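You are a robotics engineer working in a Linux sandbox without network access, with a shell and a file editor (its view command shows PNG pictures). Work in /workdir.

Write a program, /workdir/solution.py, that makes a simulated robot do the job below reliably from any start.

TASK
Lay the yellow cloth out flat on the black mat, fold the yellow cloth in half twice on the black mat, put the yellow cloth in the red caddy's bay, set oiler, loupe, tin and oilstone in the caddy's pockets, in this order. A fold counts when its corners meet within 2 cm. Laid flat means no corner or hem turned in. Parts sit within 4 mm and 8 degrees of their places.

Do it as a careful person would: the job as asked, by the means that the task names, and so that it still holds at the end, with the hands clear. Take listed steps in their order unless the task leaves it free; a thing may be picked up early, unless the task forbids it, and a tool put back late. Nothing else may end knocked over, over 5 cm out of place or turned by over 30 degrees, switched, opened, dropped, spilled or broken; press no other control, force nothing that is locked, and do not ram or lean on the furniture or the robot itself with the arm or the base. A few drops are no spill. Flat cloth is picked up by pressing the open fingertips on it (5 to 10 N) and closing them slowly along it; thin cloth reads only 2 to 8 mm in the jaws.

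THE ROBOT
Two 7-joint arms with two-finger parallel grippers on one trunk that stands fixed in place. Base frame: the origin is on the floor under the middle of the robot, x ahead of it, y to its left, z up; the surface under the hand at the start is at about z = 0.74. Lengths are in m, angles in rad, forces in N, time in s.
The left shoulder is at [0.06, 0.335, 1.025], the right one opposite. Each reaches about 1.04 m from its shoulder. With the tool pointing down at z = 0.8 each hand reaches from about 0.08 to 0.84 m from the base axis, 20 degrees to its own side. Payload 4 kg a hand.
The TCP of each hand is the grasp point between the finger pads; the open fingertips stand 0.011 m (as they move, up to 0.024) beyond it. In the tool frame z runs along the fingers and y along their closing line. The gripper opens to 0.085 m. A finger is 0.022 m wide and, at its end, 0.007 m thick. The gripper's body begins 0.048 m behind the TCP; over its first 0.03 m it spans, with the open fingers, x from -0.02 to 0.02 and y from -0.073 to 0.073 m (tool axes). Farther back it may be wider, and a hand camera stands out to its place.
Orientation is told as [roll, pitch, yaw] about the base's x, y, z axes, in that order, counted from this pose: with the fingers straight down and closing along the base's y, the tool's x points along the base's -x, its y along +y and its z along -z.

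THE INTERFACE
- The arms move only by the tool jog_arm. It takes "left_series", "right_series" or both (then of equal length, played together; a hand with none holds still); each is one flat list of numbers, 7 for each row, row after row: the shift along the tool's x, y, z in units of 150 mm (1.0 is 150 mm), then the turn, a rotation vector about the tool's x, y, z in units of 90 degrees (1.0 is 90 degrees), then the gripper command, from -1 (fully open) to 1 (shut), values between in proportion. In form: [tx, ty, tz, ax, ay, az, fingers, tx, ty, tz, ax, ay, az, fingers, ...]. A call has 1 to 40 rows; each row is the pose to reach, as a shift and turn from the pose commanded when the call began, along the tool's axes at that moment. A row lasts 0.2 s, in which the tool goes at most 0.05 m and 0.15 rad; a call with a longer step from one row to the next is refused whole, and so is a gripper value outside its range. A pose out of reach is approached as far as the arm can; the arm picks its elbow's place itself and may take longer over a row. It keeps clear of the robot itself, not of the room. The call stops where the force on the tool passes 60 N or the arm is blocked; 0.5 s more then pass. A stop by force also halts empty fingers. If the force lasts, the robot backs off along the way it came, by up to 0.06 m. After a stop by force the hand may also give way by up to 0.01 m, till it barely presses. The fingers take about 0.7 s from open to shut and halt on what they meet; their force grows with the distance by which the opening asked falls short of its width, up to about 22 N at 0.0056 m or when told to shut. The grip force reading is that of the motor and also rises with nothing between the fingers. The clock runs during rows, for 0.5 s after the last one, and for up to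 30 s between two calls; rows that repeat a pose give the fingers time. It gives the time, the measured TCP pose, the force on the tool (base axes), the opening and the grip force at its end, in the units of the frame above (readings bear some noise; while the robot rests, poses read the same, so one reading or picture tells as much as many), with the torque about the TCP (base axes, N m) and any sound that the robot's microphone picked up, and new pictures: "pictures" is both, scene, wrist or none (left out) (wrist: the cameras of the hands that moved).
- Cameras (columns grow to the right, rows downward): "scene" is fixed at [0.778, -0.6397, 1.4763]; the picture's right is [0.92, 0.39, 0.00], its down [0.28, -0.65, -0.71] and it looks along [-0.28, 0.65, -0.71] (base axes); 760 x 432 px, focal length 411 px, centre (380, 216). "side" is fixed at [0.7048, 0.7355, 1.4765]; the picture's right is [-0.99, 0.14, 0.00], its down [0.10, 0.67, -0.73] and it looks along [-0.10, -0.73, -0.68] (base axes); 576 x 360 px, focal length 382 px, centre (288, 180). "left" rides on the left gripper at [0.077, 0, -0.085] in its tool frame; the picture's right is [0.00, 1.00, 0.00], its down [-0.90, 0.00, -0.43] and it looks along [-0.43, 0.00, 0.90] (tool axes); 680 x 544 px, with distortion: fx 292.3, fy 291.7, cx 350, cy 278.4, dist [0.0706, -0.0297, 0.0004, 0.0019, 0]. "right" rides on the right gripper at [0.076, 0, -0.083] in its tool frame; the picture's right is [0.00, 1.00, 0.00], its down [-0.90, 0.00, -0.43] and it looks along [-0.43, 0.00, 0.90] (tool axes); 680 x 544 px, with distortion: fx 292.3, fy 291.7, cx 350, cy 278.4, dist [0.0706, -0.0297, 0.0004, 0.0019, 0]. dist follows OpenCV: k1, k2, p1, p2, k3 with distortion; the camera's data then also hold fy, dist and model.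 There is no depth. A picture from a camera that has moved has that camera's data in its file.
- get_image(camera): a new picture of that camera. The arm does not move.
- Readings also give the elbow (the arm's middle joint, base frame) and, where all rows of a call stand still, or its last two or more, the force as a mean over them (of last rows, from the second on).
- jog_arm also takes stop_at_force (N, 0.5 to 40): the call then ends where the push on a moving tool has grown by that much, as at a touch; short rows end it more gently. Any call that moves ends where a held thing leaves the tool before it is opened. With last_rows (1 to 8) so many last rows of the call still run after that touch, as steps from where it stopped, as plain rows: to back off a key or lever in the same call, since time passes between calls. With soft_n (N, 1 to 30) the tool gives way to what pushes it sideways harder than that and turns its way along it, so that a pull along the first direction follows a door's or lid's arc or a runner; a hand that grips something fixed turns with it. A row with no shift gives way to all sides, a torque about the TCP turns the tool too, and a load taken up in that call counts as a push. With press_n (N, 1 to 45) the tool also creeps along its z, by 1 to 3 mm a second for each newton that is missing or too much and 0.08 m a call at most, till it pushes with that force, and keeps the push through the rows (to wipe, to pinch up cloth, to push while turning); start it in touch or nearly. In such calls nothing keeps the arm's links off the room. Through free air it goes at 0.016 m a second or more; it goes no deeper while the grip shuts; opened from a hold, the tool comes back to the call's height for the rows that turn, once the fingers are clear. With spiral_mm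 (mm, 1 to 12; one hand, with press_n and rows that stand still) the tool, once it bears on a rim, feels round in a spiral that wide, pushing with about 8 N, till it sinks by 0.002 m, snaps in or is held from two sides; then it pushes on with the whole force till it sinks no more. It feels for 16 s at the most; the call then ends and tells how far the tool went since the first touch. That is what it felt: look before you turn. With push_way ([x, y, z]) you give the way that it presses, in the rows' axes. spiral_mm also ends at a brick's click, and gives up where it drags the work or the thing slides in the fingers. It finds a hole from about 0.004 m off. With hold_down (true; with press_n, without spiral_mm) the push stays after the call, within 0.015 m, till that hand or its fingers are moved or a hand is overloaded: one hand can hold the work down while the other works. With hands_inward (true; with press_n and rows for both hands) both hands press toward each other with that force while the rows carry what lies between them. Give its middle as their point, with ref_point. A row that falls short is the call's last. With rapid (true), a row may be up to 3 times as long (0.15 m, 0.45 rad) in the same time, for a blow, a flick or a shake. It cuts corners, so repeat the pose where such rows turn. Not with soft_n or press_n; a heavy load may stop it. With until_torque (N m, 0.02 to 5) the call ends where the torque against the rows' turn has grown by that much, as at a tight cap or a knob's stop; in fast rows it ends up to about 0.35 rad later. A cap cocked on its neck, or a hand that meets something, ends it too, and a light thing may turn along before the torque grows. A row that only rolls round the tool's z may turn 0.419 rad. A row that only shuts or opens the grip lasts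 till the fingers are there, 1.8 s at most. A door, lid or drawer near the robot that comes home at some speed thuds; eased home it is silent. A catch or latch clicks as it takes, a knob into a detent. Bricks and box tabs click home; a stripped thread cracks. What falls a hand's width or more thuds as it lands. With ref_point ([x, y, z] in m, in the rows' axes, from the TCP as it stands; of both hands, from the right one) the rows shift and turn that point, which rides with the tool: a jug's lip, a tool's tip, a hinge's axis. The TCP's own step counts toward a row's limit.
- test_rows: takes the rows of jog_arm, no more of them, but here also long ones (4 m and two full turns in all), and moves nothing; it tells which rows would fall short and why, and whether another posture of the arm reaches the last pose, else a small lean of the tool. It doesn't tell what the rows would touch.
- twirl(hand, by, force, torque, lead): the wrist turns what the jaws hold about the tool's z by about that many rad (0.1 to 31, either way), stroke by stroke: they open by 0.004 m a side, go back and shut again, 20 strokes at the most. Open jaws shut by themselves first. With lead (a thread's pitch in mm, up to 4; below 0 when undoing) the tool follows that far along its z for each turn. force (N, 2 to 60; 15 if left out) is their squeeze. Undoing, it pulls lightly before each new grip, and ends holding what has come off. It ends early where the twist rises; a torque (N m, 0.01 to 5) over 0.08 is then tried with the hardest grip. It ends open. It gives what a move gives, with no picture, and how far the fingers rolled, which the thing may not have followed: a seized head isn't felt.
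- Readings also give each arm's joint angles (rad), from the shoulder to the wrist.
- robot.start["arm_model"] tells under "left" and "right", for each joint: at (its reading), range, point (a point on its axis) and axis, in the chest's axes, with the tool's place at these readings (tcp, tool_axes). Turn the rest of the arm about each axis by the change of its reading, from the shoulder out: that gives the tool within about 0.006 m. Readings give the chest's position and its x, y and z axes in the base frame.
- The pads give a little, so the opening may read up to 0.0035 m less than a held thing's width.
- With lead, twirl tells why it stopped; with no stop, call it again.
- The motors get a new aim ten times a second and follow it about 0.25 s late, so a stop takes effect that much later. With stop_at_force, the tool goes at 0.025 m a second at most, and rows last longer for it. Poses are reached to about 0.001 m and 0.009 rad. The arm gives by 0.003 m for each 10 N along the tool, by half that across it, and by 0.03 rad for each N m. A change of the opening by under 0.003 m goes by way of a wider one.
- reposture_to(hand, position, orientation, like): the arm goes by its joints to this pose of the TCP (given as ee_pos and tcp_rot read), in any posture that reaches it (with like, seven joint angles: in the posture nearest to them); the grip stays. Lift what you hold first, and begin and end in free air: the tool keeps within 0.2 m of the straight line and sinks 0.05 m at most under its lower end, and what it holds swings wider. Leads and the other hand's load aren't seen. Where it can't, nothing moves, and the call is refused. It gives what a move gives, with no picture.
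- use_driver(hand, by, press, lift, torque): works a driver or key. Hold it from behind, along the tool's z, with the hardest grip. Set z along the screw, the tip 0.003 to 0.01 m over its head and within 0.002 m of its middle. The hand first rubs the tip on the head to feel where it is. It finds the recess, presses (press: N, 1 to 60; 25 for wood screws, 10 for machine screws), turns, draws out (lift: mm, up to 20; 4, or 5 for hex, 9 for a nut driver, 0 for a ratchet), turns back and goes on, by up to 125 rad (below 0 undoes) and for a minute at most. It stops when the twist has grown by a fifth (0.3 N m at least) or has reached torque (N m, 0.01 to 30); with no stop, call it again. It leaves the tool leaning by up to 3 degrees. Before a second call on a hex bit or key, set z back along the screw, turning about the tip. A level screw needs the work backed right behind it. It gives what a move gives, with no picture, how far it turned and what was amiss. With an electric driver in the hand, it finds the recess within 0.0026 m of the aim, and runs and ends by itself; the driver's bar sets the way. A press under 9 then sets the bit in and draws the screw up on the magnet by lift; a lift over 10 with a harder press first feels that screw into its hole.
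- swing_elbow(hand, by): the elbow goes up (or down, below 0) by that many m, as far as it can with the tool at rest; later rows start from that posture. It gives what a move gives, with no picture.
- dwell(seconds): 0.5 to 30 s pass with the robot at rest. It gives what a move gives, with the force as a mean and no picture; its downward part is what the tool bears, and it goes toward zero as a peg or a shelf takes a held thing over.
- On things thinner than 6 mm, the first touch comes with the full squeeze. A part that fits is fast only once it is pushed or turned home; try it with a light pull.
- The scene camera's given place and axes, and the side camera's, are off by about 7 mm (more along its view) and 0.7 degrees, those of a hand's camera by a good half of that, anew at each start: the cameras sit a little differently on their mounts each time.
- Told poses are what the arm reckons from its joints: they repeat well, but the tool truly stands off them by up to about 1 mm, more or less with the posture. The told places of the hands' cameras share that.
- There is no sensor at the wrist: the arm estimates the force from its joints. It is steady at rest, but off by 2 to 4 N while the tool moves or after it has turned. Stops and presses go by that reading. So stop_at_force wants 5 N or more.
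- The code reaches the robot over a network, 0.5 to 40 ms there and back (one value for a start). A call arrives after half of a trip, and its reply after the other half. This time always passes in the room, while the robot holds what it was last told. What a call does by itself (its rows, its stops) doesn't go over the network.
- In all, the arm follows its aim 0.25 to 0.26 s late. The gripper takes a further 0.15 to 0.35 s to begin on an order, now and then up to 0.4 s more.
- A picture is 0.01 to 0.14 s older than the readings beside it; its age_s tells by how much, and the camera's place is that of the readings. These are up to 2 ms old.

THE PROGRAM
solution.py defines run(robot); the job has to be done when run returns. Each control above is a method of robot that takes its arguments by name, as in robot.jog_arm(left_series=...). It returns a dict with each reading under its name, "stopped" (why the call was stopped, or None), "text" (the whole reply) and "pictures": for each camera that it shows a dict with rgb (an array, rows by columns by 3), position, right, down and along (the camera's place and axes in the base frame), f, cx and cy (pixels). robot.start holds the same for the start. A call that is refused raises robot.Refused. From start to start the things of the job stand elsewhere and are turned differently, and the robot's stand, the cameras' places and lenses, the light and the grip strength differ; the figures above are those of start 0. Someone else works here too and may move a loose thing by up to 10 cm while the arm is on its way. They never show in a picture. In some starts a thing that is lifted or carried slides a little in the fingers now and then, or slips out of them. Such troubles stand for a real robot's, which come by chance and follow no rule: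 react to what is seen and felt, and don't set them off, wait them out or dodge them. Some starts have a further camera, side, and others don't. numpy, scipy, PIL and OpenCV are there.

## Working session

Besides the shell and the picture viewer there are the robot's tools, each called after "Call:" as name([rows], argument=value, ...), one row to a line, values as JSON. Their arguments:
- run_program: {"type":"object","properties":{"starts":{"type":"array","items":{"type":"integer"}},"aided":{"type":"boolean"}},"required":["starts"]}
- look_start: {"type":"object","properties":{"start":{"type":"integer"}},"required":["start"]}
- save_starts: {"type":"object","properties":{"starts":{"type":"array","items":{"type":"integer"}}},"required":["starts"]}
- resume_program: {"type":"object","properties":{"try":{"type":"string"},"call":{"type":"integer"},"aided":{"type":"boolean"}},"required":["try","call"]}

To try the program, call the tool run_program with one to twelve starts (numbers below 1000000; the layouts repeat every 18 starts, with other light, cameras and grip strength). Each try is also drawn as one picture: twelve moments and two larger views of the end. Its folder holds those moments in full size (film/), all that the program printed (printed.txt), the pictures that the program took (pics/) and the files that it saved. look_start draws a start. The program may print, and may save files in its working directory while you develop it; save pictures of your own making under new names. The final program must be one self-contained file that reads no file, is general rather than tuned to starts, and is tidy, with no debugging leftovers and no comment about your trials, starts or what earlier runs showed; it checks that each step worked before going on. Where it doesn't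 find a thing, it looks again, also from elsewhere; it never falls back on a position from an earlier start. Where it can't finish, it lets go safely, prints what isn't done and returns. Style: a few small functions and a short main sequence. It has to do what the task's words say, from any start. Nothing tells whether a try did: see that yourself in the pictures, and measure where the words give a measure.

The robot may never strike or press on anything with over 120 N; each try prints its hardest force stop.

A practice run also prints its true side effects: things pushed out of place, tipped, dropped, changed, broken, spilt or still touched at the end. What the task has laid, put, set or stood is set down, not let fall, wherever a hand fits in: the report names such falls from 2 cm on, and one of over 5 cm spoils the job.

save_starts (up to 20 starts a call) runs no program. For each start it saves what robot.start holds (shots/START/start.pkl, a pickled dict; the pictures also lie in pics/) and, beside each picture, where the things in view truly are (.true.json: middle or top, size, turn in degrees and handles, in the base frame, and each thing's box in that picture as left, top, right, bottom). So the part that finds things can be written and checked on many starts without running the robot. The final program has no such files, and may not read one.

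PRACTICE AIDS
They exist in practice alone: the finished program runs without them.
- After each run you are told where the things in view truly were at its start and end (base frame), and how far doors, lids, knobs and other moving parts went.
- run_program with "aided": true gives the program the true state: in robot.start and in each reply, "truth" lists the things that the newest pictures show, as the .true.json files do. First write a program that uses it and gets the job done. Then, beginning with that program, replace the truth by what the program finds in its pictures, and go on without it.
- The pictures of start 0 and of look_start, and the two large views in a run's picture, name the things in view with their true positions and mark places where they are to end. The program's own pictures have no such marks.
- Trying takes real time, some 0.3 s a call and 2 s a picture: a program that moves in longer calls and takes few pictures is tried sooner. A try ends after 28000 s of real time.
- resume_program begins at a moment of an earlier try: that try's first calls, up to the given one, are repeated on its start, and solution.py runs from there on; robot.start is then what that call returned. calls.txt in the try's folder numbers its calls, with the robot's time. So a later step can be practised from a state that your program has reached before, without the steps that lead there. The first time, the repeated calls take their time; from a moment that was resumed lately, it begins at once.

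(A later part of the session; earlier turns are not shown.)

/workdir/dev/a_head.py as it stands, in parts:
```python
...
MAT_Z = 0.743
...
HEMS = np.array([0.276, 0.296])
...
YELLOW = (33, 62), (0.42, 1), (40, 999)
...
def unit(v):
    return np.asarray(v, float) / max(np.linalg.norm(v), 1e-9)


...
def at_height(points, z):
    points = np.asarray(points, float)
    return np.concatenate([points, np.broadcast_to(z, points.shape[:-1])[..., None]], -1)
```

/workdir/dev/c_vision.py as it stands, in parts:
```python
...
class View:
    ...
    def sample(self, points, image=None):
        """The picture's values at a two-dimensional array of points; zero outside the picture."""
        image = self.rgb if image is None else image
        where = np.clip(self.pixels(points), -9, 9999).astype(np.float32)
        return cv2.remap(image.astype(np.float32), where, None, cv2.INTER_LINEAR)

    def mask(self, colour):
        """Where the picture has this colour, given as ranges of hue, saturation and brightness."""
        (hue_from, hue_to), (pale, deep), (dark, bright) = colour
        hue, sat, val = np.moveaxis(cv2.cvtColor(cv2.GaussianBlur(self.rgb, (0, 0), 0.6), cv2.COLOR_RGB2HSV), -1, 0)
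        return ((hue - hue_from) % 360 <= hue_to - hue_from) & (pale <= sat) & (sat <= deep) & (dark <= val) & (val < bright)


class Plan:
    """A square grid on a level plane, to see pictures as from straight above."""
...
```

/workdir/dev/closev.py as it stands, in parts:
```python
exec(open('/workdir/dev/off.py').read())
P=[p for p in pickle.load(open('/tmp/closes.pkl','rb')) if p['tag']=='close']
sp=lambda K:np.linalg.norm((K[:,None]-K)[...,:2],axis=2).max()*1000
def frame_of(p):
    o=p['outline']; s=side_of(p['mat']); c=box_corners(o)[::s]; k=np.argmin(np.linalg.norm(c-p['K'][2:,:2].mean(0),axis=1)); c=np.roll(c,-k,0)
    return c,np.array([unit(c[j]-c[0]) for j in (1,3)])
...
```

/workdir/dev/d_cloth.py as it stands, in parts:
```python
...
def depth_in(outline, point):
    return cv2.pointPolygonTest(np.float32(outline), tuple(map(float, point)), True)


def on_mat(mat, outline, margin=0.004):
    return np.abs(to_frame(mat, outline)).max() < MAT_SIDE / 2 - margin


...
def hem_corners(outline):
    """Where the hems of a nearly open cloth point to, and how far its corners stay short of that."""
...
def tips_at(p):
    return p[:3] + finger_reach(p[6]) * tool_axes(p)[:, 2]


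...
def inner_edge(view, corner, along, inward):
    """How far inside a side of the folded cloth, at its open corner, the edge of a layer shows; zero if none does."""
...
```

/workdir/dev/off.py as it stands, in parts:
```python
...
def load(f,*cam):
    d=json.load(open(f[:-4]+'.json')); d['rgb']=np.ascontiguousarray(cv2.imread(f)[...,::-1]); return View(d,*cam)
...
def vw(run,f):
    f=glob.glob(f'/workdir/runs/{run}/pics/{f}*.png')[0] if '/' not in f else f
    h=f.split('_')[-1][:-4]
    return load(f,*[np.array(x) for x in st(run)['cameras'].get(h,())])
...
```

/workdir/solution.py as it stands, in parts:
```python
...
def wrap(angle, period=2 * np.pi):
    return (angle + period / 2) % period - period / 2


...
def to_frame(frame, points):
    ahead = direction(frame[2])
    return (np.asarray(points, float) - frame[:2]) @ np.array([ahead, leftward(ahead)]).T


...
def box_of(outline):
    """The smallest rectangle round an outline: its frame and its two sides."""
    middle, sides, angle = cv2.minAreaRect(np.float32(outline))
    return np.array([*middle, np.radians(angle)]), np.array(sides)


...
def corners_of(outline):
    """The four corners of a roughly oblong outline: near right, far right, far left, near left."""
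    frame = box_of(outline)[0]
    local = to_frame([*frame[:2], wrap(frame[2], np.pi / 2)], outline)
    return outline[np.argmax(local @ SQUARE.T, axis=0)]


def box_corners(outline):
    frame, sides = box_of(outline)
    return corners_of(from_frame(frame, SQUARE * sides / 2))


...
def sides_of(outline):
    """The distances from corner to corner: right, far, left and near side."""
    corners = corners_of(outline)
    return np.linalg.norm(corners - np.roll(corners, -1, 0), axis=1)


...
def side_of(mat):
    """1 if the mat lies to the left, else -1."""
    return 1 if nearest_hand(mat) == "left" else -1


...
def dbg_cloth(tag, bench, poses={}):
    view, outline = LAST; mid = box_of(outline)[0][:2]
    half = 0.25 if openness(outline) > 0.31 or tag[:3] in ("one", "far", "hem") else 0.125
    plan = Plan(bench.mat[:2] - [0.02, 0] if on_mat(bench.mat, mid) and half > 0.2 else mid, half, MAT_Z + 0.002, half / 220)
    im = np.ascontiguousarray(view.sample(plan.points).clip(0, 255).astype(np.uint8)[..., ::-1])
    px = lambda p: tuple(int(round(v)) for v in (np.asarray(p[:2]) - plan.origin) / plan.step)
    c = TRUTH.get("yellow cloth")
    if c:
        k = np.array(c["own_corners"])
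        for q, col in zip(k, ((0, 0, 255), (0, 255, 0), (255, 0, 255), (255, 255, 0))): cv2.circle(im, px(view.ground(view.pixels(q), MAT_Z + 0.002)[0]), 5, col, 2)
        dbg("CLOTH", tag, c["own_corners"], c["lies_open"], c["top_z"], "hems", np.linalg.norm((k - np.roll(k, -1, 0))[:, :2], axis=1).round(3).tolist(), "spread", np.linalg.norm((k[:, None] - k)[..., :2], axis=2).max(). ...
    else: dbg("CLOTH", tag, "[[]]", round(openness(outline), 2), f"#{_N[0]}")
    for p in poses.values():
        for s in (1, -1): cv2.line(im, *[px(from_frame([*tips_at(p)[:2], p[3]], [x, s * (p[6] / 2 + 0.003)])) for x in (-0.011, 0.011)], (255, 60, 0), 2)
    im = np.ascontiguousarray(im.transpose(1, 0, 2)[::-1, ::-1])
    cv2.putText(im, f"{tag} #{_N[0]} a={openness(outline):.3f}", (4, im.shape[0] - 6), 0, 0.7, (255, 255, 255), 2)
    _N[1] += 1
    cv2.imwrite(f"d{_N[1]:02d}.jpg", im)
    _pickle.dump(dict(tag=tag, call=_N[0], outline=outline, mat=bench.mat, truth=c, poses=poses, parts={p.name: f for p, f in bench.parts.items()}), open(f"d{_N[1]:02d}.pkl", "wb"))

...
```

```bash
cd /workdir; for r in 108_start38 114_start54 119_start72 121_start93; do grep -h "station(((length - 0.0[12]" runs/$r/solution.py; done; cat > /tmp/ev.py <<'E'
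exec(open('/workdir/dev/closev.py').read())
AL=pickle.load(open('/tmp/closes.pkl','rb')); S={(p['run'],p['att']):p for p in AL if p['tag']=='strip'}
g=lambda v:'%3d,%3d'%tuple(np.round(np.array(v[:2])))
seen=set(); R=[]
for p in P:
    key=(p['run'],p['att'])
    if key in seen or key not in S or sp(p['K'])>60: continue
    seen.add(key); q=S[key]; s=side_of(p['mat']); o=q['outline']
    K=p['K'][:,:2]*[1,s]*1000; Q=q['K'][:,:2]*[1,s]*1000
    par=int(np.linalg.norm(np.array(p['truth']['own_corners'])-p['K'][0],axis=1).argmin())%2
    c=corners_of(p['flat']); sh=s*(np.linalg.norm(c[0]-c[2])-np.linalg.norm(c[1]-c[3]))*1000
    m=cv2.moments(np.float32(to_frame([*p['flat'].mean(0),wrap(box_of(p['flat'])[0][2],np.pi/2)],p['flat'])*1000)); mu=s*m['mu11']/m['m00']/17
    b=box_corners(o); near,far=b[[3,2] if s>0 else [0,1]]; F=sides_of(p['flat']); L,W=(276,296) if F[0]+F[2]<F[1]+F[3] else (296,276)
    c=corners_of(o); sh2=s*(np.linalg.norm(c[0]-c[2])-np.linalg.norm(c[1]-c[3]))*1000
    ex=np.linalg.norm(far-near)*1000-L; wd=min(box_of(o)[1])*1000-W/2
    off=np.array([2,-2])*(p['run'][:3]=='121')
    R.append((par,sh,f"{p['run'].replace('_start','s'):7s} par {par} sh {sh:4.0f} mu {mu:4.0f} sh2 {sh2:3.0f} L{L} ex {ex:3.0f} wd {wd:3.0f} n {g(Q[1]-Q[0])} f {g(K[3]-K[2])} | 2-3 {g(K[1]-K[3]+off)} t-b {g(K[0]-K[2]+off)} A {g(K[1]-K[0])} mid {g((K[0]+K[1]-K[2]-K[3])/2+off)} x{p['mat'][0]:.2f}"))
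for r in sorted(R): print(r[2])
E
python3 /tmp/ev.py
```

```text
            station(((length - 0.02, width - 0.003, 0.012), 0, 0.0, (0, -0.65)), ((length - 0.025, 0.018, 0.01), 90, 0.0, (-0.4, 0.1)))]
            station(((length - 0.02, width - 0.003, 0.012), 0, 0.0, (0, -0.65)), ((length - 0.025, 0.018, 0.01), 90, 0.0, (-0.4, 0.1)))]
            station(((length - 0.022, width - 0.005, 0.012), 0, 0.0, (0, -0.65)), ((length - 0.027, 0.016, 0.01), 90, 0.0, (-0.4, 0.1)))]
114s69  par 0 sh   -3 mu   -2 sh2 -12 L276 ex  12 wd   7 n  -3,  2 f  -4,  6 | 2-3  13, -1 t-b   3,  9 A   6, -4 mid   8,  4 x0.67
114s67  par 0 sh   -2 mu    0 sh2  -5 L276 ex  10 wd   6 n   2, -4 f  -1,  3 | 2-3   6, -3 t-b  -4,  9 A   9, -9 mid   1,  3 x0.67
114s59  par 0 sh   -1 mu   -2 sh2   2 L276 ex  11 wd   6 n   6,  0 f   4,  3 | 2-3   5,-10 t-b   9, -3 A   0, -4 mid   7, -6 x0.72
121s107 par 0 sh   -1 mu   -0 sh2  -9 L296 ex  10 wd   7 n   2,  0 f   0,  5 | 2-3  17,-11 t-b  17, -8 A   0,  2 mid  17,-10 x0.72
119s72  par 0 sh   -0 mu   -3 sh2  -9 L276 ex  10 wd   7 n   3,  3 f  -1,  6 | 2-3  25,-12 t-b  22, -6 A   2,  0 mid  24, -9 x0.72
114s60  par 0 sh    1 mu   -4 sh2 -10 L276 ex  14 wd   7 n  11,  0 f   9,-13 | 2-3   0,  5 t-b   9, -2 A   0, -6 mid   4,  2 x0.72
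114s67  par 0 sh    2 mu    1 sh2  -3 L296 ex  11 wd   7 n   0,  4 f  -1,  9 | 2-3   8, -7 t-b   6,  5 A   1, -3 mid   7, -1 x0.67
114s60  par 0 sh    2 mu   -1 sh2  -7 L296 ex  11 wd   6 n   1, -4 f  -1,  6 | 2-3  15, -9 t-b   7,  0 A   7, -3 mid  11, -4 x0.72
121s107 par 0 sh    4 mu    1 sh2  -6 L276 ex  11 wd   7 n   0, -1 f  -1,  7 | 2-3  12, -2 t-b   7,  9 A   4, -4 mid  10,  4 x0.72
121s95  par 0 sh    5 mu    4 sh2  -8 L276 ex  11 wd   7 n   0, -1 f  -1,  9 | 2-3   4,-10 t-b -14, 11 A  17,-12 mid  -5,  0 x0.72
121s93  par 0 sh    6 mu    3 sh2  -7 L276 ex   8 wd   7 n  -2, -1 f  -2,  9 | 2-3   9, -2 t-b  -8, 14 A  15, -7 mid   0,  6 x0.72
114s71  par 0 sh    6 mu   -2 sh2  -8 L276 ex  10 wd   8 n   0,  1 f   0,  8 | 2-3  13, -9 t-b   5,  7 A   8, -8 mid   9, -1 x0.72
114s71  par 0 sh    6 mu   -2 sh2  -1 L296 ex  17 wd   8 n  21, 16 f   9,  3 | 2-3   3, -1 t-b  14,-11 A  -2, 13 mid   8, -6 x0.72
119s76  par 0 sh    7 mu    5 sh2  -2 L296 ex  10 wd   6 n   4,  1 f   3,  1 | 2-3   3, -1 t-b   5,  2 A   1, -2 mid   4,  0 x0.72
119s75  par 0 sh   10 mu   -2 sh2  -0 L276 ex   9 wd   5 n   2,  0 f  -1,  8 | 2-3  12, -9 t-b  -2,  3 A  13, -4 mid   5, -3 x0.72
114s54  par 0 sh   10 mu    8 sh2  -6 L276 ex  11 wd   7 n   7, -1 f   3,  5 | 2-3   5,  1 t-b   5, 11 A   3, -5 mid   5,  6 x0.72
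114s64  par 0 sh   10 mu    7 sh2  -2 L276 ex  10 wd   8 n   6,  3 f   4,  7 | 2-3  11, -5 t-b  13,  5 A   2, -3 mid  12,  0 x0.72
121s99  par 0 sh   10 mu    9 sh2  -6 L296 ex   7 wd   6 n   2, -1 f   1,  7 | 2-3   1, -8 t-b -14,  8 A  16, -9 mid  -6,  0 x0.72
121s98  par 0 sh   10 mu    9 sh2  -9 L276 ex   9 wd   6 n  11, -3 f   2,  6 | 2-3  -8,  0 t-b -12, 13 A   6, -7 mid -10,  6 x0.67
114s59  par 0 sh   11 mu   13 sh2  -0 L296 ex  10 wd   6 n   4,  7 f   4,  2 | 2-3  17,-16 t-b   1, -2 A  20,-12 mid   9, -9 x0.72
119s74  par 0 sh   12 mu    9 sh2  -5 L296 ex  12 wd   8 n   6, -2 f  -2,  6 | 2-3   3,  1 t-b   0, 11 A   1, -4 mid   2,  6 x0.67
119s87  par 0 sh   14 mu    5 sh2  -1 L296 ex  10 wd   5 n  11,-11 f   0,  6 | 2-3  -1,-17 t-b   6,  8 A  -7,-19 mid   2, -4 x0.67
119s80  par 0 sh   17 mu   12 sh2   3 L276 ex   6 wd   6 n   3,-12 f  -2,  5 | 2-3   2, -7 t-b -13, 12 A  13,-14 mid  -6,  2 x0.67
119s85  par 0 sh   21 mu   10 sh2  -3 L276 ex   8 wd   6 n   6,-10 f  -3,  6 | 2-3   3, -6 t-b  -7, 10 A   7,-10 mid  -2,  2 x0.67
119s73  par 1 sh  -17 mu  -11 sh2  -7 L296 ex  13 wd   6 n  -6, 10 f   1, -4 | 2-3  -2,  6 t-b   6, -8 A  -7, 10 mid   2, -1 x0.67
121s95  par 1 sh  -16 mu  -10 sh2  -7 L276 ex  13 wd   7 n  -5, -1 f  -8,  4 | 2-3  16,-11 t-b  -6,  1 A  14, -8 mid   5, -5 x0.72
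121s99  par 1 sh  -12 mu   -9 sh2  -5 L276 ex  11 wd   6 n   2,  3 f  -1,  2 | 2-3  10, -4 t-b  -5,  8 A  14,-10 mid   2,  2 x0.72
114s62  par 1 sh   -8 mu   -6 sh2  -7 L296 ex  15 wd   9 n  -8, -1 f -12, 19 | 2-3  17, -7 t-b  -8, 19 A  13, -7 mid   4,  6 x0.67
114s55  par 1 sh   -8 mu   -9 sh2  -2 L296 ex   8 wd   6 n  -2,  1 f  -2,  3 | 2-3   9, -9 t-b  -8, -1 A  15, -5 mid   0, -5 x0.67
121s97  par 1 sh   -6 mu   -6 sh2  -6 L296 ex  12 wd   6 n  -4, -1 f  -5,  5 | 2-3   6,  1 t-b -10, 12 A  11, -6 mid  -2,  6 x0.67
119s78  par 1 sh   -6 mu   -4 sh2  -4 L276 ex  13 wd   5 n  -6,  0 f  -7,  1 | 2-3  21,-14 t-b  -4, -1 A  18,-12 mid   8, -8 x0.72
119s78  par 1 sh   -5 mu   -4 sh2 -11 L276 ex  12 wd   5 n  -2, -1 f  -4,  4 | 2-3  19, -6 t-b  11,  6 A   4, -8 mid  15,  0 x0.72
119s84  par 1 sh   -5 mu    2 sh2  -5 L296 ex  13 wd   8 n -18, 15 f  -5, 11 | 2-3  19,-17 t-b -16, -2 A  30, -4 mid   2,-10 x0.67
121s105 par 1 sh   -4 mu   -1 sh2 -10 L276 ex  10 wd   7 n  -2,  3 f  -3,  6 | 2-3   9, -6 t-b  -9,  9 A  15, -9 mid   0,  2 x0.67
119s89  par 1 sh   -4 mu   -1 sh2  -1 L276 ex   8 wd   4 n  -1, -2 f  -3,  0 | 2-3  11, -7 t-b  -4,  9 A  12,-16 mid   4,  1 x0.72
121s106 par 1 sh   -4 mu    3 sh2  -5 L296 ex  14 wd   6 n  -5, -4 f -10, -6 | 2-3  26, -7 t-b   2, -2 A  14,-11 mid  14, -4 x0.72
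121s104 par 1 sh   -2 mu    2 sh2  -2 L276 ex  14 wd   5 n  -5, -5 f  -8,  4 | 2-3  20,-14 t-b  -2,  5 A  14,-15 mid   9, -4 x0.72
114s66  par 1 sh   -2 mu    4 sh2 -10 L296 ex  17 wd   7 n  -4,  0 f  -5,  7 | 2-3  26,-10 t-b   4,  9 A  17,-12 mid  15,  0 x0.67
121s101 par 1 sh   -1 mu   -2 sh2  -2 L296 ex  12 wd   4 n  -3, -5 f  -9,  2 | 2-3  21,-10 t-b   0,  4 A  12,-12 mid  10, -3 x0.72
```

```bash
cd /workdir; python3 /tmp/ev.py > /tmp/o.txt; python3 - <<'E'
import re,numpy as np
D=[]
for l in open('/tmp/o.txt'):
    if l.startswith(('119s73','119s84')) or 'n  21' in l or 'f   9,-13' in l: continue
    D.append([float(x) for x in re.findall(r'-?\d+\.?\d*',l[8:].replace('sh2','shb').replace('2-3','d'))])
D=np.array(D); names='par sh mu sh2 L ex wd nx ny fx fy dx dy tx ty Ax Ay mx my x'.split(); c=lambda n:D[:,names.index(n)]
for t in('dx','dy','mx','my'):
    print(t,c(t).mean().round(1),c(t).std().round(1))
    for F in(['sh'],['ex'],['sh','ex'],['sh','ex','sh2'],['sh','ex','x'],['sh','ex','wd'],['sh','ex','L']):
        X=np.c_[np.ones(len(D)),*[c(f)-c(f).mean() for f in F]]; b=np.linalg.lstsq(X,c(t),rcond=None)[0]; print('  ',F,b[1:].round(2),np.sqrt(((c(t)-X@b)**2).sum()/(len(D)-len(b))).round(1))
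print(c('ex').mean(),c('sh').mean())
E
```

```text
dx 11.0 8.0
   ['sh'] [-0.51] 7.0
   ['ex'] [2.17] 6.5
   ['sh', 'ex'] [-0.28  1.63] 6.3
   ['sh', 'ex', 'sh2'] [-0.28  1.66  0.07] 6.4
   ['sh', 'ex', 'x'] [ -0.22   1.75 116.02] 5.7
   ['sh', 'ex', 'wd'] [-0.26  1.75 -0.83] 6.3
   ['sh', 'ex', 'L'] [-0.28  1.64 -0.  ] 6.4
dy -7.1 4.7
   ['sh'] [0.05] 4.9
   ['ex'] [-0.24] 4.8
   ['sh', 'ex'] [ 0.02 -0.21] 4.9
   ['sh', 'ex', 'sh2'] [ 0.06 -0.4  -0.49] 4.7
   ['sh', 'ex', 'x'] [-1.000e-02 -2.600e-01 -5.122e+01] 4.8
   ['sh', 'ex', 'wd'] [-0.02 -0.42  1.46] 4.7
   ['sh', 'ex', 'L'] [ 0.03 -0.13 -0.06] 5.0
mx 5.4 7.1
   ['sh'] [-0.25] 7.0
   ['ex'] [1.5] 6.5
   ['sh', 'ex'] [-0.06  1.39] 6.6
   ['sh', 'ex', 'sh2'] [-0.05  1.36 -0.07] 6.7
   ['sh', 'ex', 'x'] [  0.     1.52 125.81] 5.8
   ['sh', 'ex', 'wd'] [-0.05  1.41 -0.13] 6.7
   ['sh', 'ex', 'L'] [-0.06  1.39 -0.  ] 6.7
my -0.6 4.7
   ['sh'] [0.1] 4.7
   ['ex'] [-0.1] 4.8
   ['sh', 'ex'] [0.11 0.12] 4.8
   ['sh', 'ex', 'sh2'] [ 0.15 -0.05 -0.44] 4.6
   ['sh', 'ex', 'x'] [ 7.00e-02  3.00e-02 -8.13e+01] 4.4
   ['sh', 'ex', 'wd'] [ 0.08 -0.07  1.32] 4.6
   ['sh', 'ex', 'L'] [ 0.13  0.25 -0.1 ] 4.8
10.742857142857142 2.057142857142857
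```

```bash
cd /workdir; cat > /tmp/ev2.py <<'E'
exec(open('/workdir/dev/closev.py').read())
AL=pickle.load(open('/tmp/closes.pkl','rb')); S={(p['run'],p['att']):p for p in AL if p['tag']=='strip'}
g=lambda v:'%3d,%3d'%tuple(np.round(np.array(v[:2])*1000))
seen=set(); R=[]; B=[]
for p in P:
    bay=not on_mat(p['mat'],p['outline'].mean(0)); key=(p['run'],p['att'])
    if (key,bay) in seen or key not in S or sp(p['K'])>60: continue
    seen.add((key,bay)); q=S[key]; s=side_of(p['mat']); F=sides_of(p['flat']); H=HEMS if F[0]+F[2]<F[1]+F[3] else HEMS[::-1]
    near,far=box_corners(q['outline'])[[3,2] if s>0 else [0,1]]; U=near+H[0]*unit(far-near)
    o=p['outline']; c,ax=frame_of(p); v=vw(p['run'],p['file'])
    steps=o[np.argmin(o@ax.T@[[3,1],[1,3]],axis=0)]; top=c[0]+[inner_edge(v,c[0],*ax[::-1]),inner_edge(v,c[0],*ax)]@ax
    if depth_in(o,top)<0: top=o[np.linalg.norm(o-top,axis=1).argmin()]
    ap=max(np.linalg.norm(a-b) for a,b in itertools.combinations([top,*steps],2))*1000; L=lambda x:g((x[:2]-c[0])@ax.T)
    (B if bay else R).append((sp(p['K']),f"{p['run'].replace('_start','s'):7s} true {sp(p['K']):2.0f} est {ap:2.0f} "+("" if bay else f"U {np.linalg.norm(steps[0]-U)*1000:2.0f} ")+f"box {g(np.ptp(o@ax.T,axis=0)-H/2)} | s0 {L(steps[0])} top {L(top)} | t {L(p['K'][0])} 2 {L(p['K'][1])} 3 {L(p['K'][3])} b {L(p['K'][2])}"))
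for r in sorted(R)+[(0,'')]+sorted(B): print(r[1])
E
python3 /tmp/ev2.py
```

```text
119s76  true  6 est  2 U  5 box  10, 10 | s0  11,  5 top  13,  5 | t  13,  8 2  12, 10 3  15,  9 b  18, 10
114s67  true 11 est  2 U 14 box  10, 11 | s0   1,  8 top   2,  6 | t   3, 11 2   2, 14 3  10,  7 b   9, 16
119s74  true 11 est  4 U 10 box  10, 13 | s0   4,  3 top   6,  0 | t   7,  5 2   6,  9 3   9, 10 b   8, 16
114s59  true 11 est 10 U 10 box   6, 11 | s0   3, 14 top   4, 12 | t   5, 15 2   5, 19 3  10,  9 b  14, 12
114s54  true 12 est  9 U  7 box  10, 15 | s0   1, 12 top   4,  5 | t   5,  7 2   2, 13 3   7, 13 b  10, 18
121s107 true 12 est  9 U 13 box   9, 14 | s0   4, 12 top   8,  6 | t  10, 13 2   6, 17 3  16, 17 b  15, 24
119s85  true 12 est 17 U  9 box   8, 11 | s0   1, 15 top   9,  1 | t   9,  6 2   2, 16 3   5, 10 b   2, 16
114s67  true 13 est 17 U 11 box   9, 12 | s0   1, 14 top  10,  4 | t  12,  5 2   3, 14 3   9, 11 b   8, 14
114s69  true 13 est 10 U 10 box   7, 13 | s0   1, 10 top   6,  6 | t   6,  6 2   0, 10 3  13,  9 b   9, 15
119s75  true 15 est 19 U 16 box   9, 13 | s0   0, 13 top  15,  7 | t  16, 12 2   3, 15 3  15,  7 b  14, 15
114s64  true 15 est  4 U 15 box   7, 12 | s0   1,  8 top   1,  8 | t   5, 10 2   3, 13 3  14,  8 b  18, 15
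114s60  true 16 est  4 U 10 box   7, 14 | s0   1, 14 top   1, 16 | t   0, 15 2   0, 21 3   0, 26 b   9, 14
114s55  true 16 est 17 U 18 box  10,  9 | s0   0, 12 top  14,  5 | t  18, 10 2   3, 15 3  12,  6 b  10,  9
114s71  true 16 est 16 U 16 box   8, 11 | s0   0, 13 top  11,  2 | t  10,  6 2   2, 13 3  15,  5 b  15, 13
121s95  true 17 est 19 U 15 box  10, 14 | s0   1, 15 top  15,  9 | t  16, 12 2   1, 19 3  16, 11 b   8, 14
121s99  true 17 est 22 U 10 box  11, 15 | s0   2, 13 top  18,  1 | t  17,  4 2   3, 14 3  11, 12 b  10, 14
114s60  true 17 est 10 U 19 box   8, 11 | s0   2, 14 top   7,  8 | t   8, 11 2   1, 14 3  16,  5 b  15, 11
121s105 true 17 est 20 U 12 box   8, 14 | s0   0, 13 top  16,  8 | t  18,  8 2   3, 18 3  10, 14 b   7, 20
114s71  true 18 est 13 U 13 box  10, 11 | s0   4, 10 top   2, 19 | t   3, 23 2   6, 10 3   9,  9 b  18, 13
121s97  true 18 est 16 U 11 box   9, 15 | s0   2,  8 top  15,  1 | t  15,  3 2   4,  9 3   8, 12 b   3, 17
121s107 true 19 est 23 U 23 box   8, 11 | s0   1, 14 top   2, 12 | t   5, 21 2   5, 19 3  20, 11 b  20, 16
121s99  true 19 est 13 U  1 box  11, 10 | s0   8, 10 top  22, 12 | t  24,  6 2   8, 14 3   7,  8 b   8, 15
121s93  true 19 est 18 U 11 box   8, 13 | s0   1, 10 top  17,  0 | t  17,  4 2   2, 11 3   9, 11 b   7, 20
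119s80  true 19 est 17 U  2 box   3, 14 | s0   1, 11 top  12,  1 | t  14,  3 2   1, 18 3   3, 11 b   1, 16
119s78  true 20 est  2 U 18 box   7, 12 | s0   3,  3 top   5,  2 | t   5,  7 2   1, 15 3  20,  9 b  16, 13
119s89  true 20 est 22 U 12 box  10, 13 | s0   5, 19 top  15,  3 | t  17,  5 2   5, 22 3  16, 15 b  13, 15
119s87  true 20 est  2 U 12 box  10, 10 | s0   4,  3 top   5,  1 | t   7,  7 2  15, 25 3  13,  8 b  14, 14
121s98  true 21 est 41 U  3 box   3, 14 | s0   1, 13 top  39,  1 | t  15,  2 2   9,  9 3  -1, 12 b   1, 17
121s101 true 21 est 20 U 18 box   9, 12 | s0   1, 19 top  12,  4 | t  14,  5 2   2, 17 3  21,  9 b  12, 11
121s95  true 21 est 21 U  6 box   6, 12 | s0   1, 14 top  18,  2 | t  19,  6 2   2, 17 3   4,  9 b   3, 18
121s104 true 22 est 24 U 19 box  10, 14 | s0   0, 23 top  14,  8 | t  15, 10 2   1, 25 3  19, 13 b  11, 17
114s62  true 22 est 17 U 17 box  11, 13 | s0   2, 15 top  15,  9 | t  16,  7 2   3, 14 3  20,  6 b   9, 26
121s106 true 25 est 23 U 22 box  11, 13 | s0   0, 20 top  13,  5 | t  13,  9 2  -1, 20 3  23, 15 b  13,  9
119s78  true 25 est 24 U 24 box  14, 12 | s0   1, 25 top  18, 11 | t  19, 13 2   1, 26 3  22, 11 b  15, 13
114s59  true 25 est 54 U 28 box  10, 10 | s0   3, 21 top  53,  4 | t  24,  9 2   4, 21 3  20,  5 b  25,  7
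119s72  true 28 est 31 U 24 box  11, 11 | s0   0, 13 top   3, 11 | t   4, 14 2   2, 14 3  28,  4 b  26, 10
114s66  true 28 est 24 U 27 box  23, 12 | s0   1, 18 top  18, 10 | t  20,  5 2   2, 17 3  28,  7 b  23, 14
119s84  true 30 est 28 U 35 box  15, 13 | s0   1, 21 top  20,  8 | t  32, 16 2   2, 19 3  21,  3 b  16, 13

121s107 true  9 est  8 box   8,  3 | s0   1,  6 top   6,  3 | t   8,  6 2   1,  6 3   9,  4 b   8,  4
119s74  true  9 est  6 box   1,  6 | s0   1,  5 top   5,  1 | t   8,  7 2   3, 10 3   1,  5 b  -1,  6
114s71  true  9 est  5 box   7,  3 | s0   0,  4 top   3,  6 | t   6, 10 2   0,  4 3   2,  4 b   9,  7
119s76  true  9 est 10 box   8,  9 | s0   2,  7 top   4,  8 | t   8,  9 2   4,  8 3   9,  3 b   9,  1
114s54  true 10 est 10 box   7,  6 | s0   0, 10 top   5,  2 | t   4,  3 2   0,  8 3   0,  9 b   2, 12
119s73  true 12 est 10 box   5,  5 | s0   2,  4 top  13,  5 | t  13,  9 2   3,  2 3   9,  4 b   5,  3
121s93  true 12 est 13 box   6,  6 | s0   0,  6 top  12,  1 | t  14,  4 2   2,  5 3   6,  5 b   5,  6
121s97  true 13 est 15 box   8,  6 | s0   2,  5 top  16,  1 | t  19,  4 2   7,  7 3  11,  5 b   7,  6
121s99  true 14 est 13 box  11,  5 | s0   1,  6 top  13,  2 | t  19,  7 2   5,  9 3  15,  6 b  13,  4
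121s107 true 18 est 20 box   8, 11 | s0   1, 14 top   5,  9 | t   5, 12 2   1, 13 3  16,  3 b  15,  2
119s87  true 19 est  2 box  10,  7 | s0   3,  1 top   3,  1 | t   9,  7 2  14, 22 3  11,  3 b  12,  3
114s55  true 20 est 21 box   9,  6 | s0   1, 12 top  18,  2 | t  20,  6 2   3, 16 3   3,  6 b   5,  5
119s78  true 20 est 11 box   9,  5 | s0   0,  8 top   7,  2 | t  11,  4 2   1,  6 3  20, -1 b  17, -1
119s80  true 20 est  7 box   4, 11 | s0   0,  2 top   4,  7 | t  14, 11 2   4, 22 3   3,  2 b   0,  2
121s95  true 21 est 19 box   6, 18 | s0   2,  2 top  17, 14 | t  19, 18 2   5, 25 3   7,  4 b   4,  7
114s62  true 29 est 23 box   9,  7 | s0   2,  9 top  23,  1 | t  25,  2 2   4,  9 3  12,  1 b   2, 20
114s66  true 31 est 35 box  13, 19 | s0   0, 20 top  27,  1 | t  37, 11 2  11, 28 3  19, 27 b  13, 29
114s67  true 33 est 34 box  14, 15 | s0   1, 19 top  28,  1 | t  28, -1 2   2, 17 3   2, 15 b   1, 18
114s71  true 33 est 39 box  14, 19 | s0   0, 23 top  30,  1 | t  27,  2 2   1, 22 3   4, 19 b   4, 25
114s59  true 35 est 39 box  14, 15 | s0   1, 22 top  31,  1 | t  28,  3 2   1, 24 3   2, 16 b   4, 20
114s69  true 37 est 39 box  17, 22 | s0   0, 19 top  32,  3 | t  32,  2 2   0, 21 3   6, 23 b   4, 27
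114s64  true 37 est 39 box  18, 21 | s0   1, 22 top  33,  1 | t  32,  4 2   2, 26 3   5, 24 b   6, 27
114s60  true 38 est 32 box  11, 12 | s0   1, 23 top  24,  0 | t  25,  3 2   3, 31 3   2, 34 b   2, 23
114s67  true 40 est 41 box  18, 23 | s0   0, 22 top  35,  2 | t  36,  0 2   3, 23 3   4, 20 b   4, 26
```

```bash
cd /workdir; cat > /tmp/ev3.py <<'E'
exec(open('/workdir/dev/closev.py').read())
def rough(view,mid,half):
    shade = np.log(view.sample(Plan(mid, half, MAT_Z + 0.004, 0.001).points)[..., 1] + 1)
    return np.percentile(np.hypot(*np.gradient(ndimage.gaussian_filter(shade, 1) - ndimage.gaussian_filter(shade, 5))), 98)*1000
def peaks(view, corner, along, inward):
    depths, runs = np.meshgrid(np.arange(0, 0.055, 0.0005), np.arange(0.012, 0.05, 0.001))
    shade, yellow, lines = np.log(view.rgb[..., 1] + 1), view.mask(YELLOW), []
    for slope in np.linspace(-0.2, 0.2, 9):
        points = at_height(corner + np.dstack([runs, depths + slope * (runs - 0.006)]) @ [along, inward], MAT_Z + 0.003)
        inside = ndimage.minimum_filter1d(view.sample(points, yellow) > 0.99, 9)
        line = np.median(ndimage.gaussian_filter1d(view.sample(points, shade), 1.5, order=1) * inside, axis=0)
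        lines.append(np.abs(line - ndimage.median_filter(line, 25)))
    line = np.max(lines, axis=0); k=(line > 0.009) & (line == ndimage.maximum_filter1d(line, 25))&(depths[0]>0.021)
    return [(round(d*1000),round(v*1000)) for d,v in zip(depths[0,k],line[k])]
R=[];G=[]
for p in P:
    c,ax=frame_of(p); v=vw(p['run'],p['file']); t=(p['K'][0][:2]-c[0])@ax.T*1000
    a=rough(v,c[0]+0.045*ax.sum(0),0.019); b=rough(v,c.mean(0),0.033); pk=peaks(v,c[0],*ax[::-1]),peaks(v,c[0],*ax)
    if t.max()<23: G.append((a,b))
    if (t.max()>26 and p['run'][:3]!='114') or t.max()>38 or (t.max()<22 and (pk[0] or pk[1] or a>25)): R.append((t.max(),f"{p['run']}#{p['call']} top {t.round()} rough {a:.0f} {b:.0f} {pk}"))
for r in sorted(R): print(r[1])
print(len(G),np.percentile(G,[50,90,100],axis=0).round())
E
python3 /tmp/ev3.py
```

```text
114_start60#341 top [ 8. 11.] rough 23 19 ([(40, 10)], [])
121_start98#287 top [13.  1.] rough 20 20 ([(54, 10)], [])
121_start98#273 top [14.  2.] rough 22 20 ([(54, 10)], [])
121_start98#266 top [15.  2.] rough 22 20 ([(38, 12)], [])
114_start60#129 top [ 0. 15.] rough 22 19 ([(43, 10)], [])
121_start107#199 top [ 5. 18.] rough 30 21 ([(52, 10)], [])
114_start71#133 top [21.  3.] rough 14 16 ([(22, 36)], [])
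119_start84#162 top [31. 19.] rough 17 17 ([], [])
119_start84#148 top [32. 16.] rough 18 18 ([], [])
119_start84#155 top [32. 18.] rough 17 18 ([], [])
114_start54#343 top [60. 49.] rough 108 21 ([(49, 10)], [])
114_start54#336 top [61. 56.] rough 180 24 ([(38, 15), (54, 24)], [(37, 9)])
119_start73#121 top [120. 122.] rough 18 159 ([], [])
119_start72#274 top [141. 127.] rough 86 134 ([(34, 10)], [])
121_start102#163 top [163. 131.] rough 19 133 ([], [])
121_start102#156 top [164. 131.] rough 18 131 ([], [])
121_start102#149 top [165. 131.] rough 19 139 ([], [])
121_start102#142 top [166. 131.] rough 19 134 ([], [])
96 [[19. 19.]
 [22. 21.]
 [30. 27.]]
```

```bash
cd /workdir; cat > /tmp/ev4.py <<'E'
exec(open('/workdir/dev/off.py').read())
R=[]
for a,b in pickle.load(open('/tmp/trans.pkl','rb')):
    if a['tag']=='fold1' and b['tag']=='strip' and a['poses'] and a['f'].split('/')[-2][:3]>='114':
        s=side_of(a['mat']); K=np.array(a['truth']['own_corners'])[:,:2]*[1,s]*1000; o=np.argsort(2*K[:,0]+K[:,1]); K=K[o]; Q=(np.array(b['truth']['own_corners'])[:,:2]*[1,s]*1000)[o]
        T=sorted([tips_at(p)[:2]*[1,s]*1000 for p in a['poses'].values()],key=lambda t:t[0]); c=corners_of(a['outline'])*[1,s]*1000; h=hem_corners(a['outline'])[0]*[1,s]*1000
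        R.append([T[0][1]-K[:2,1].mean(),T[0][1]-c[::3,1].mean(),T[0][1]-h[::3,1].mean(),*(Q[1]-Q[0]),T[1][1]-K[2:,1].mean(),T[1][1]-c[1:3,1].mean(),T[1][1]-h[1:3,1].mean(),*(Q[3]-Q[2]),o[0]%2,s])
print('near: true seen hem nx ny | far ... par side'); print(np.array(sorted(R)).round().astype(int))
E
python3 /tmp/ev4.py
```

```text
near: true seen hem nx ny | far ... par side
[[ -6  -2   1   2   3   1   3   0  -3   1   1   1]
 [ -5  -5   2  -6  10   4   2   2  -8   2   1   1]
 [ -4  -2  -2  -2   1   4   3   2  -2   0   1   1]
 [ -4  -3   0  -6   0   4   0   0 -12   5   1   1]
 [ -3  -1  -2 -20 -18  -5  -2   1 -20   5   1  -1]
 [ -3  -3   1 -18  15  -3  -2   0  -7  16   1  -1]
 [ -2  -3  -2  -8  -1   0   2   1 -11  18   1   1]
 [ -2  -1 -10   1   0   0   1   0  -2  -1   1   1]
 [ -2  -2   0  -4  -1  -1   0   1  -6   6   1   1]
 [ -2  -1  -2  -5  -2   7   1   0 -16  -7   1   1]
 [ -2   0  -1  -4   1  -1   0   0  -5   0   1   1]
 [ -2   0  -2   0   1  -3  -3   1  -2   6   0   1]
 [ -2  -1  -1  -3   2   0   0   0  -4   6   0   1]
 [ -2  -2  -2  -9  -7   1  -1  -1  -6   3   1   1]
 [ -1   1   2  -3  -5   1   1   0 -11   2   1   1]
 [ -1  -2  -1  -9  19   1   0   1  -7   6   1   1]
 [  0  -4  -3   0   4  -3  -3  -1   1   9   0   1]
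 [  0   0  -1   8   3   2   0   1   8  -5   0   1]
 [  0   0   2   4   1  -2  -1  -1   1   4   0   1]
 [  0   0  -1  12   0   3  -1   1  10 -13   0   1]
 [  0  -3  -3  -5  -1   5   3   2 -16   4   1   1]
 [  0   3   1   6  -2  -1   0   0   0   6   0   1]
 [  0  -1   1  -2  -1   3   2   4  -7   2   1   1]
 [  0  -1   1   2   0   3   2   2  -6  -1   1   1]
 [  0   0  -1   6   0   0   1   1   4   3   0   1]
 [  0  -1  -1   3   3   1   0   0  -1   7   0   1]
 [  0   0   1  -4   0  -3   0   0  -7   5   1  -1]
 [  0  -2   0  -6   0   2   0   0  -8   1   1   1]
 [  0   1  -1  21  16  -2  -1   3  14  10   0   1]
 [  0  -1  -1  11   0  -1  -1   1   8 -13   0   1]
 [  1   0   2  -5  -4   4   4  -1 -13  -6   1   1]
 [  1   1  -3   2   0  -4  -1   0  -1   8   0   1]
 [  1   2   1  -5  -5   2   2   0  -9   3   1   1]
 [  1   0  -1  -2   3   6  -1   0 -11  -1   1   1]
 [  1   2   1   6   3  -2  -3  -1   2   5   0   1]
 [  1   0   2  11  -3  -1  -1   1   2   6   0   1]
 [  1  -1   2  -1  -2   3   1   1  -4   1   1   1]
 [  2   0  -1   2   0   1   0  -2   1   3   0   1]
 [  2   4   3   2  -1  -3  -2  -4   1  10   0   1]
 [  2   1  -3   1  -4   1   0  -2  -3   5   0   1]
 [  3   2   2   7  -1  -2  -2   0   3   6   0   1]
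 [  3   0  -1   2  -4   1   1   0  -2   5   0   1]
 [  3   2   1  -2  -1  -3  -1  -2  -3   8   0   1]
 [  3   2   0   0  -1   1  -1   0  -2   7   0   1]
 [  3   3   3   4   7   0   0   0   3   7   0   1]
 [  3   2  -1   0  -1  -1  -1  -1   1  12   0   1]
 [  4   2   4   7  -2  -1  -1  -1   3  -6   0   1]
 [  5   4   3  10  -1  -4  -3  -3  10 -10   0   1]
 [  7   2   0  11 -11  -1  -2  -1   1   6   0   1]
 [  7   3   2   3 -12 -10  -8  -5  -4   8   0   1]
 [  7   5   2   6 -10  -7  -7  -2  -3   6   0   1]]
```

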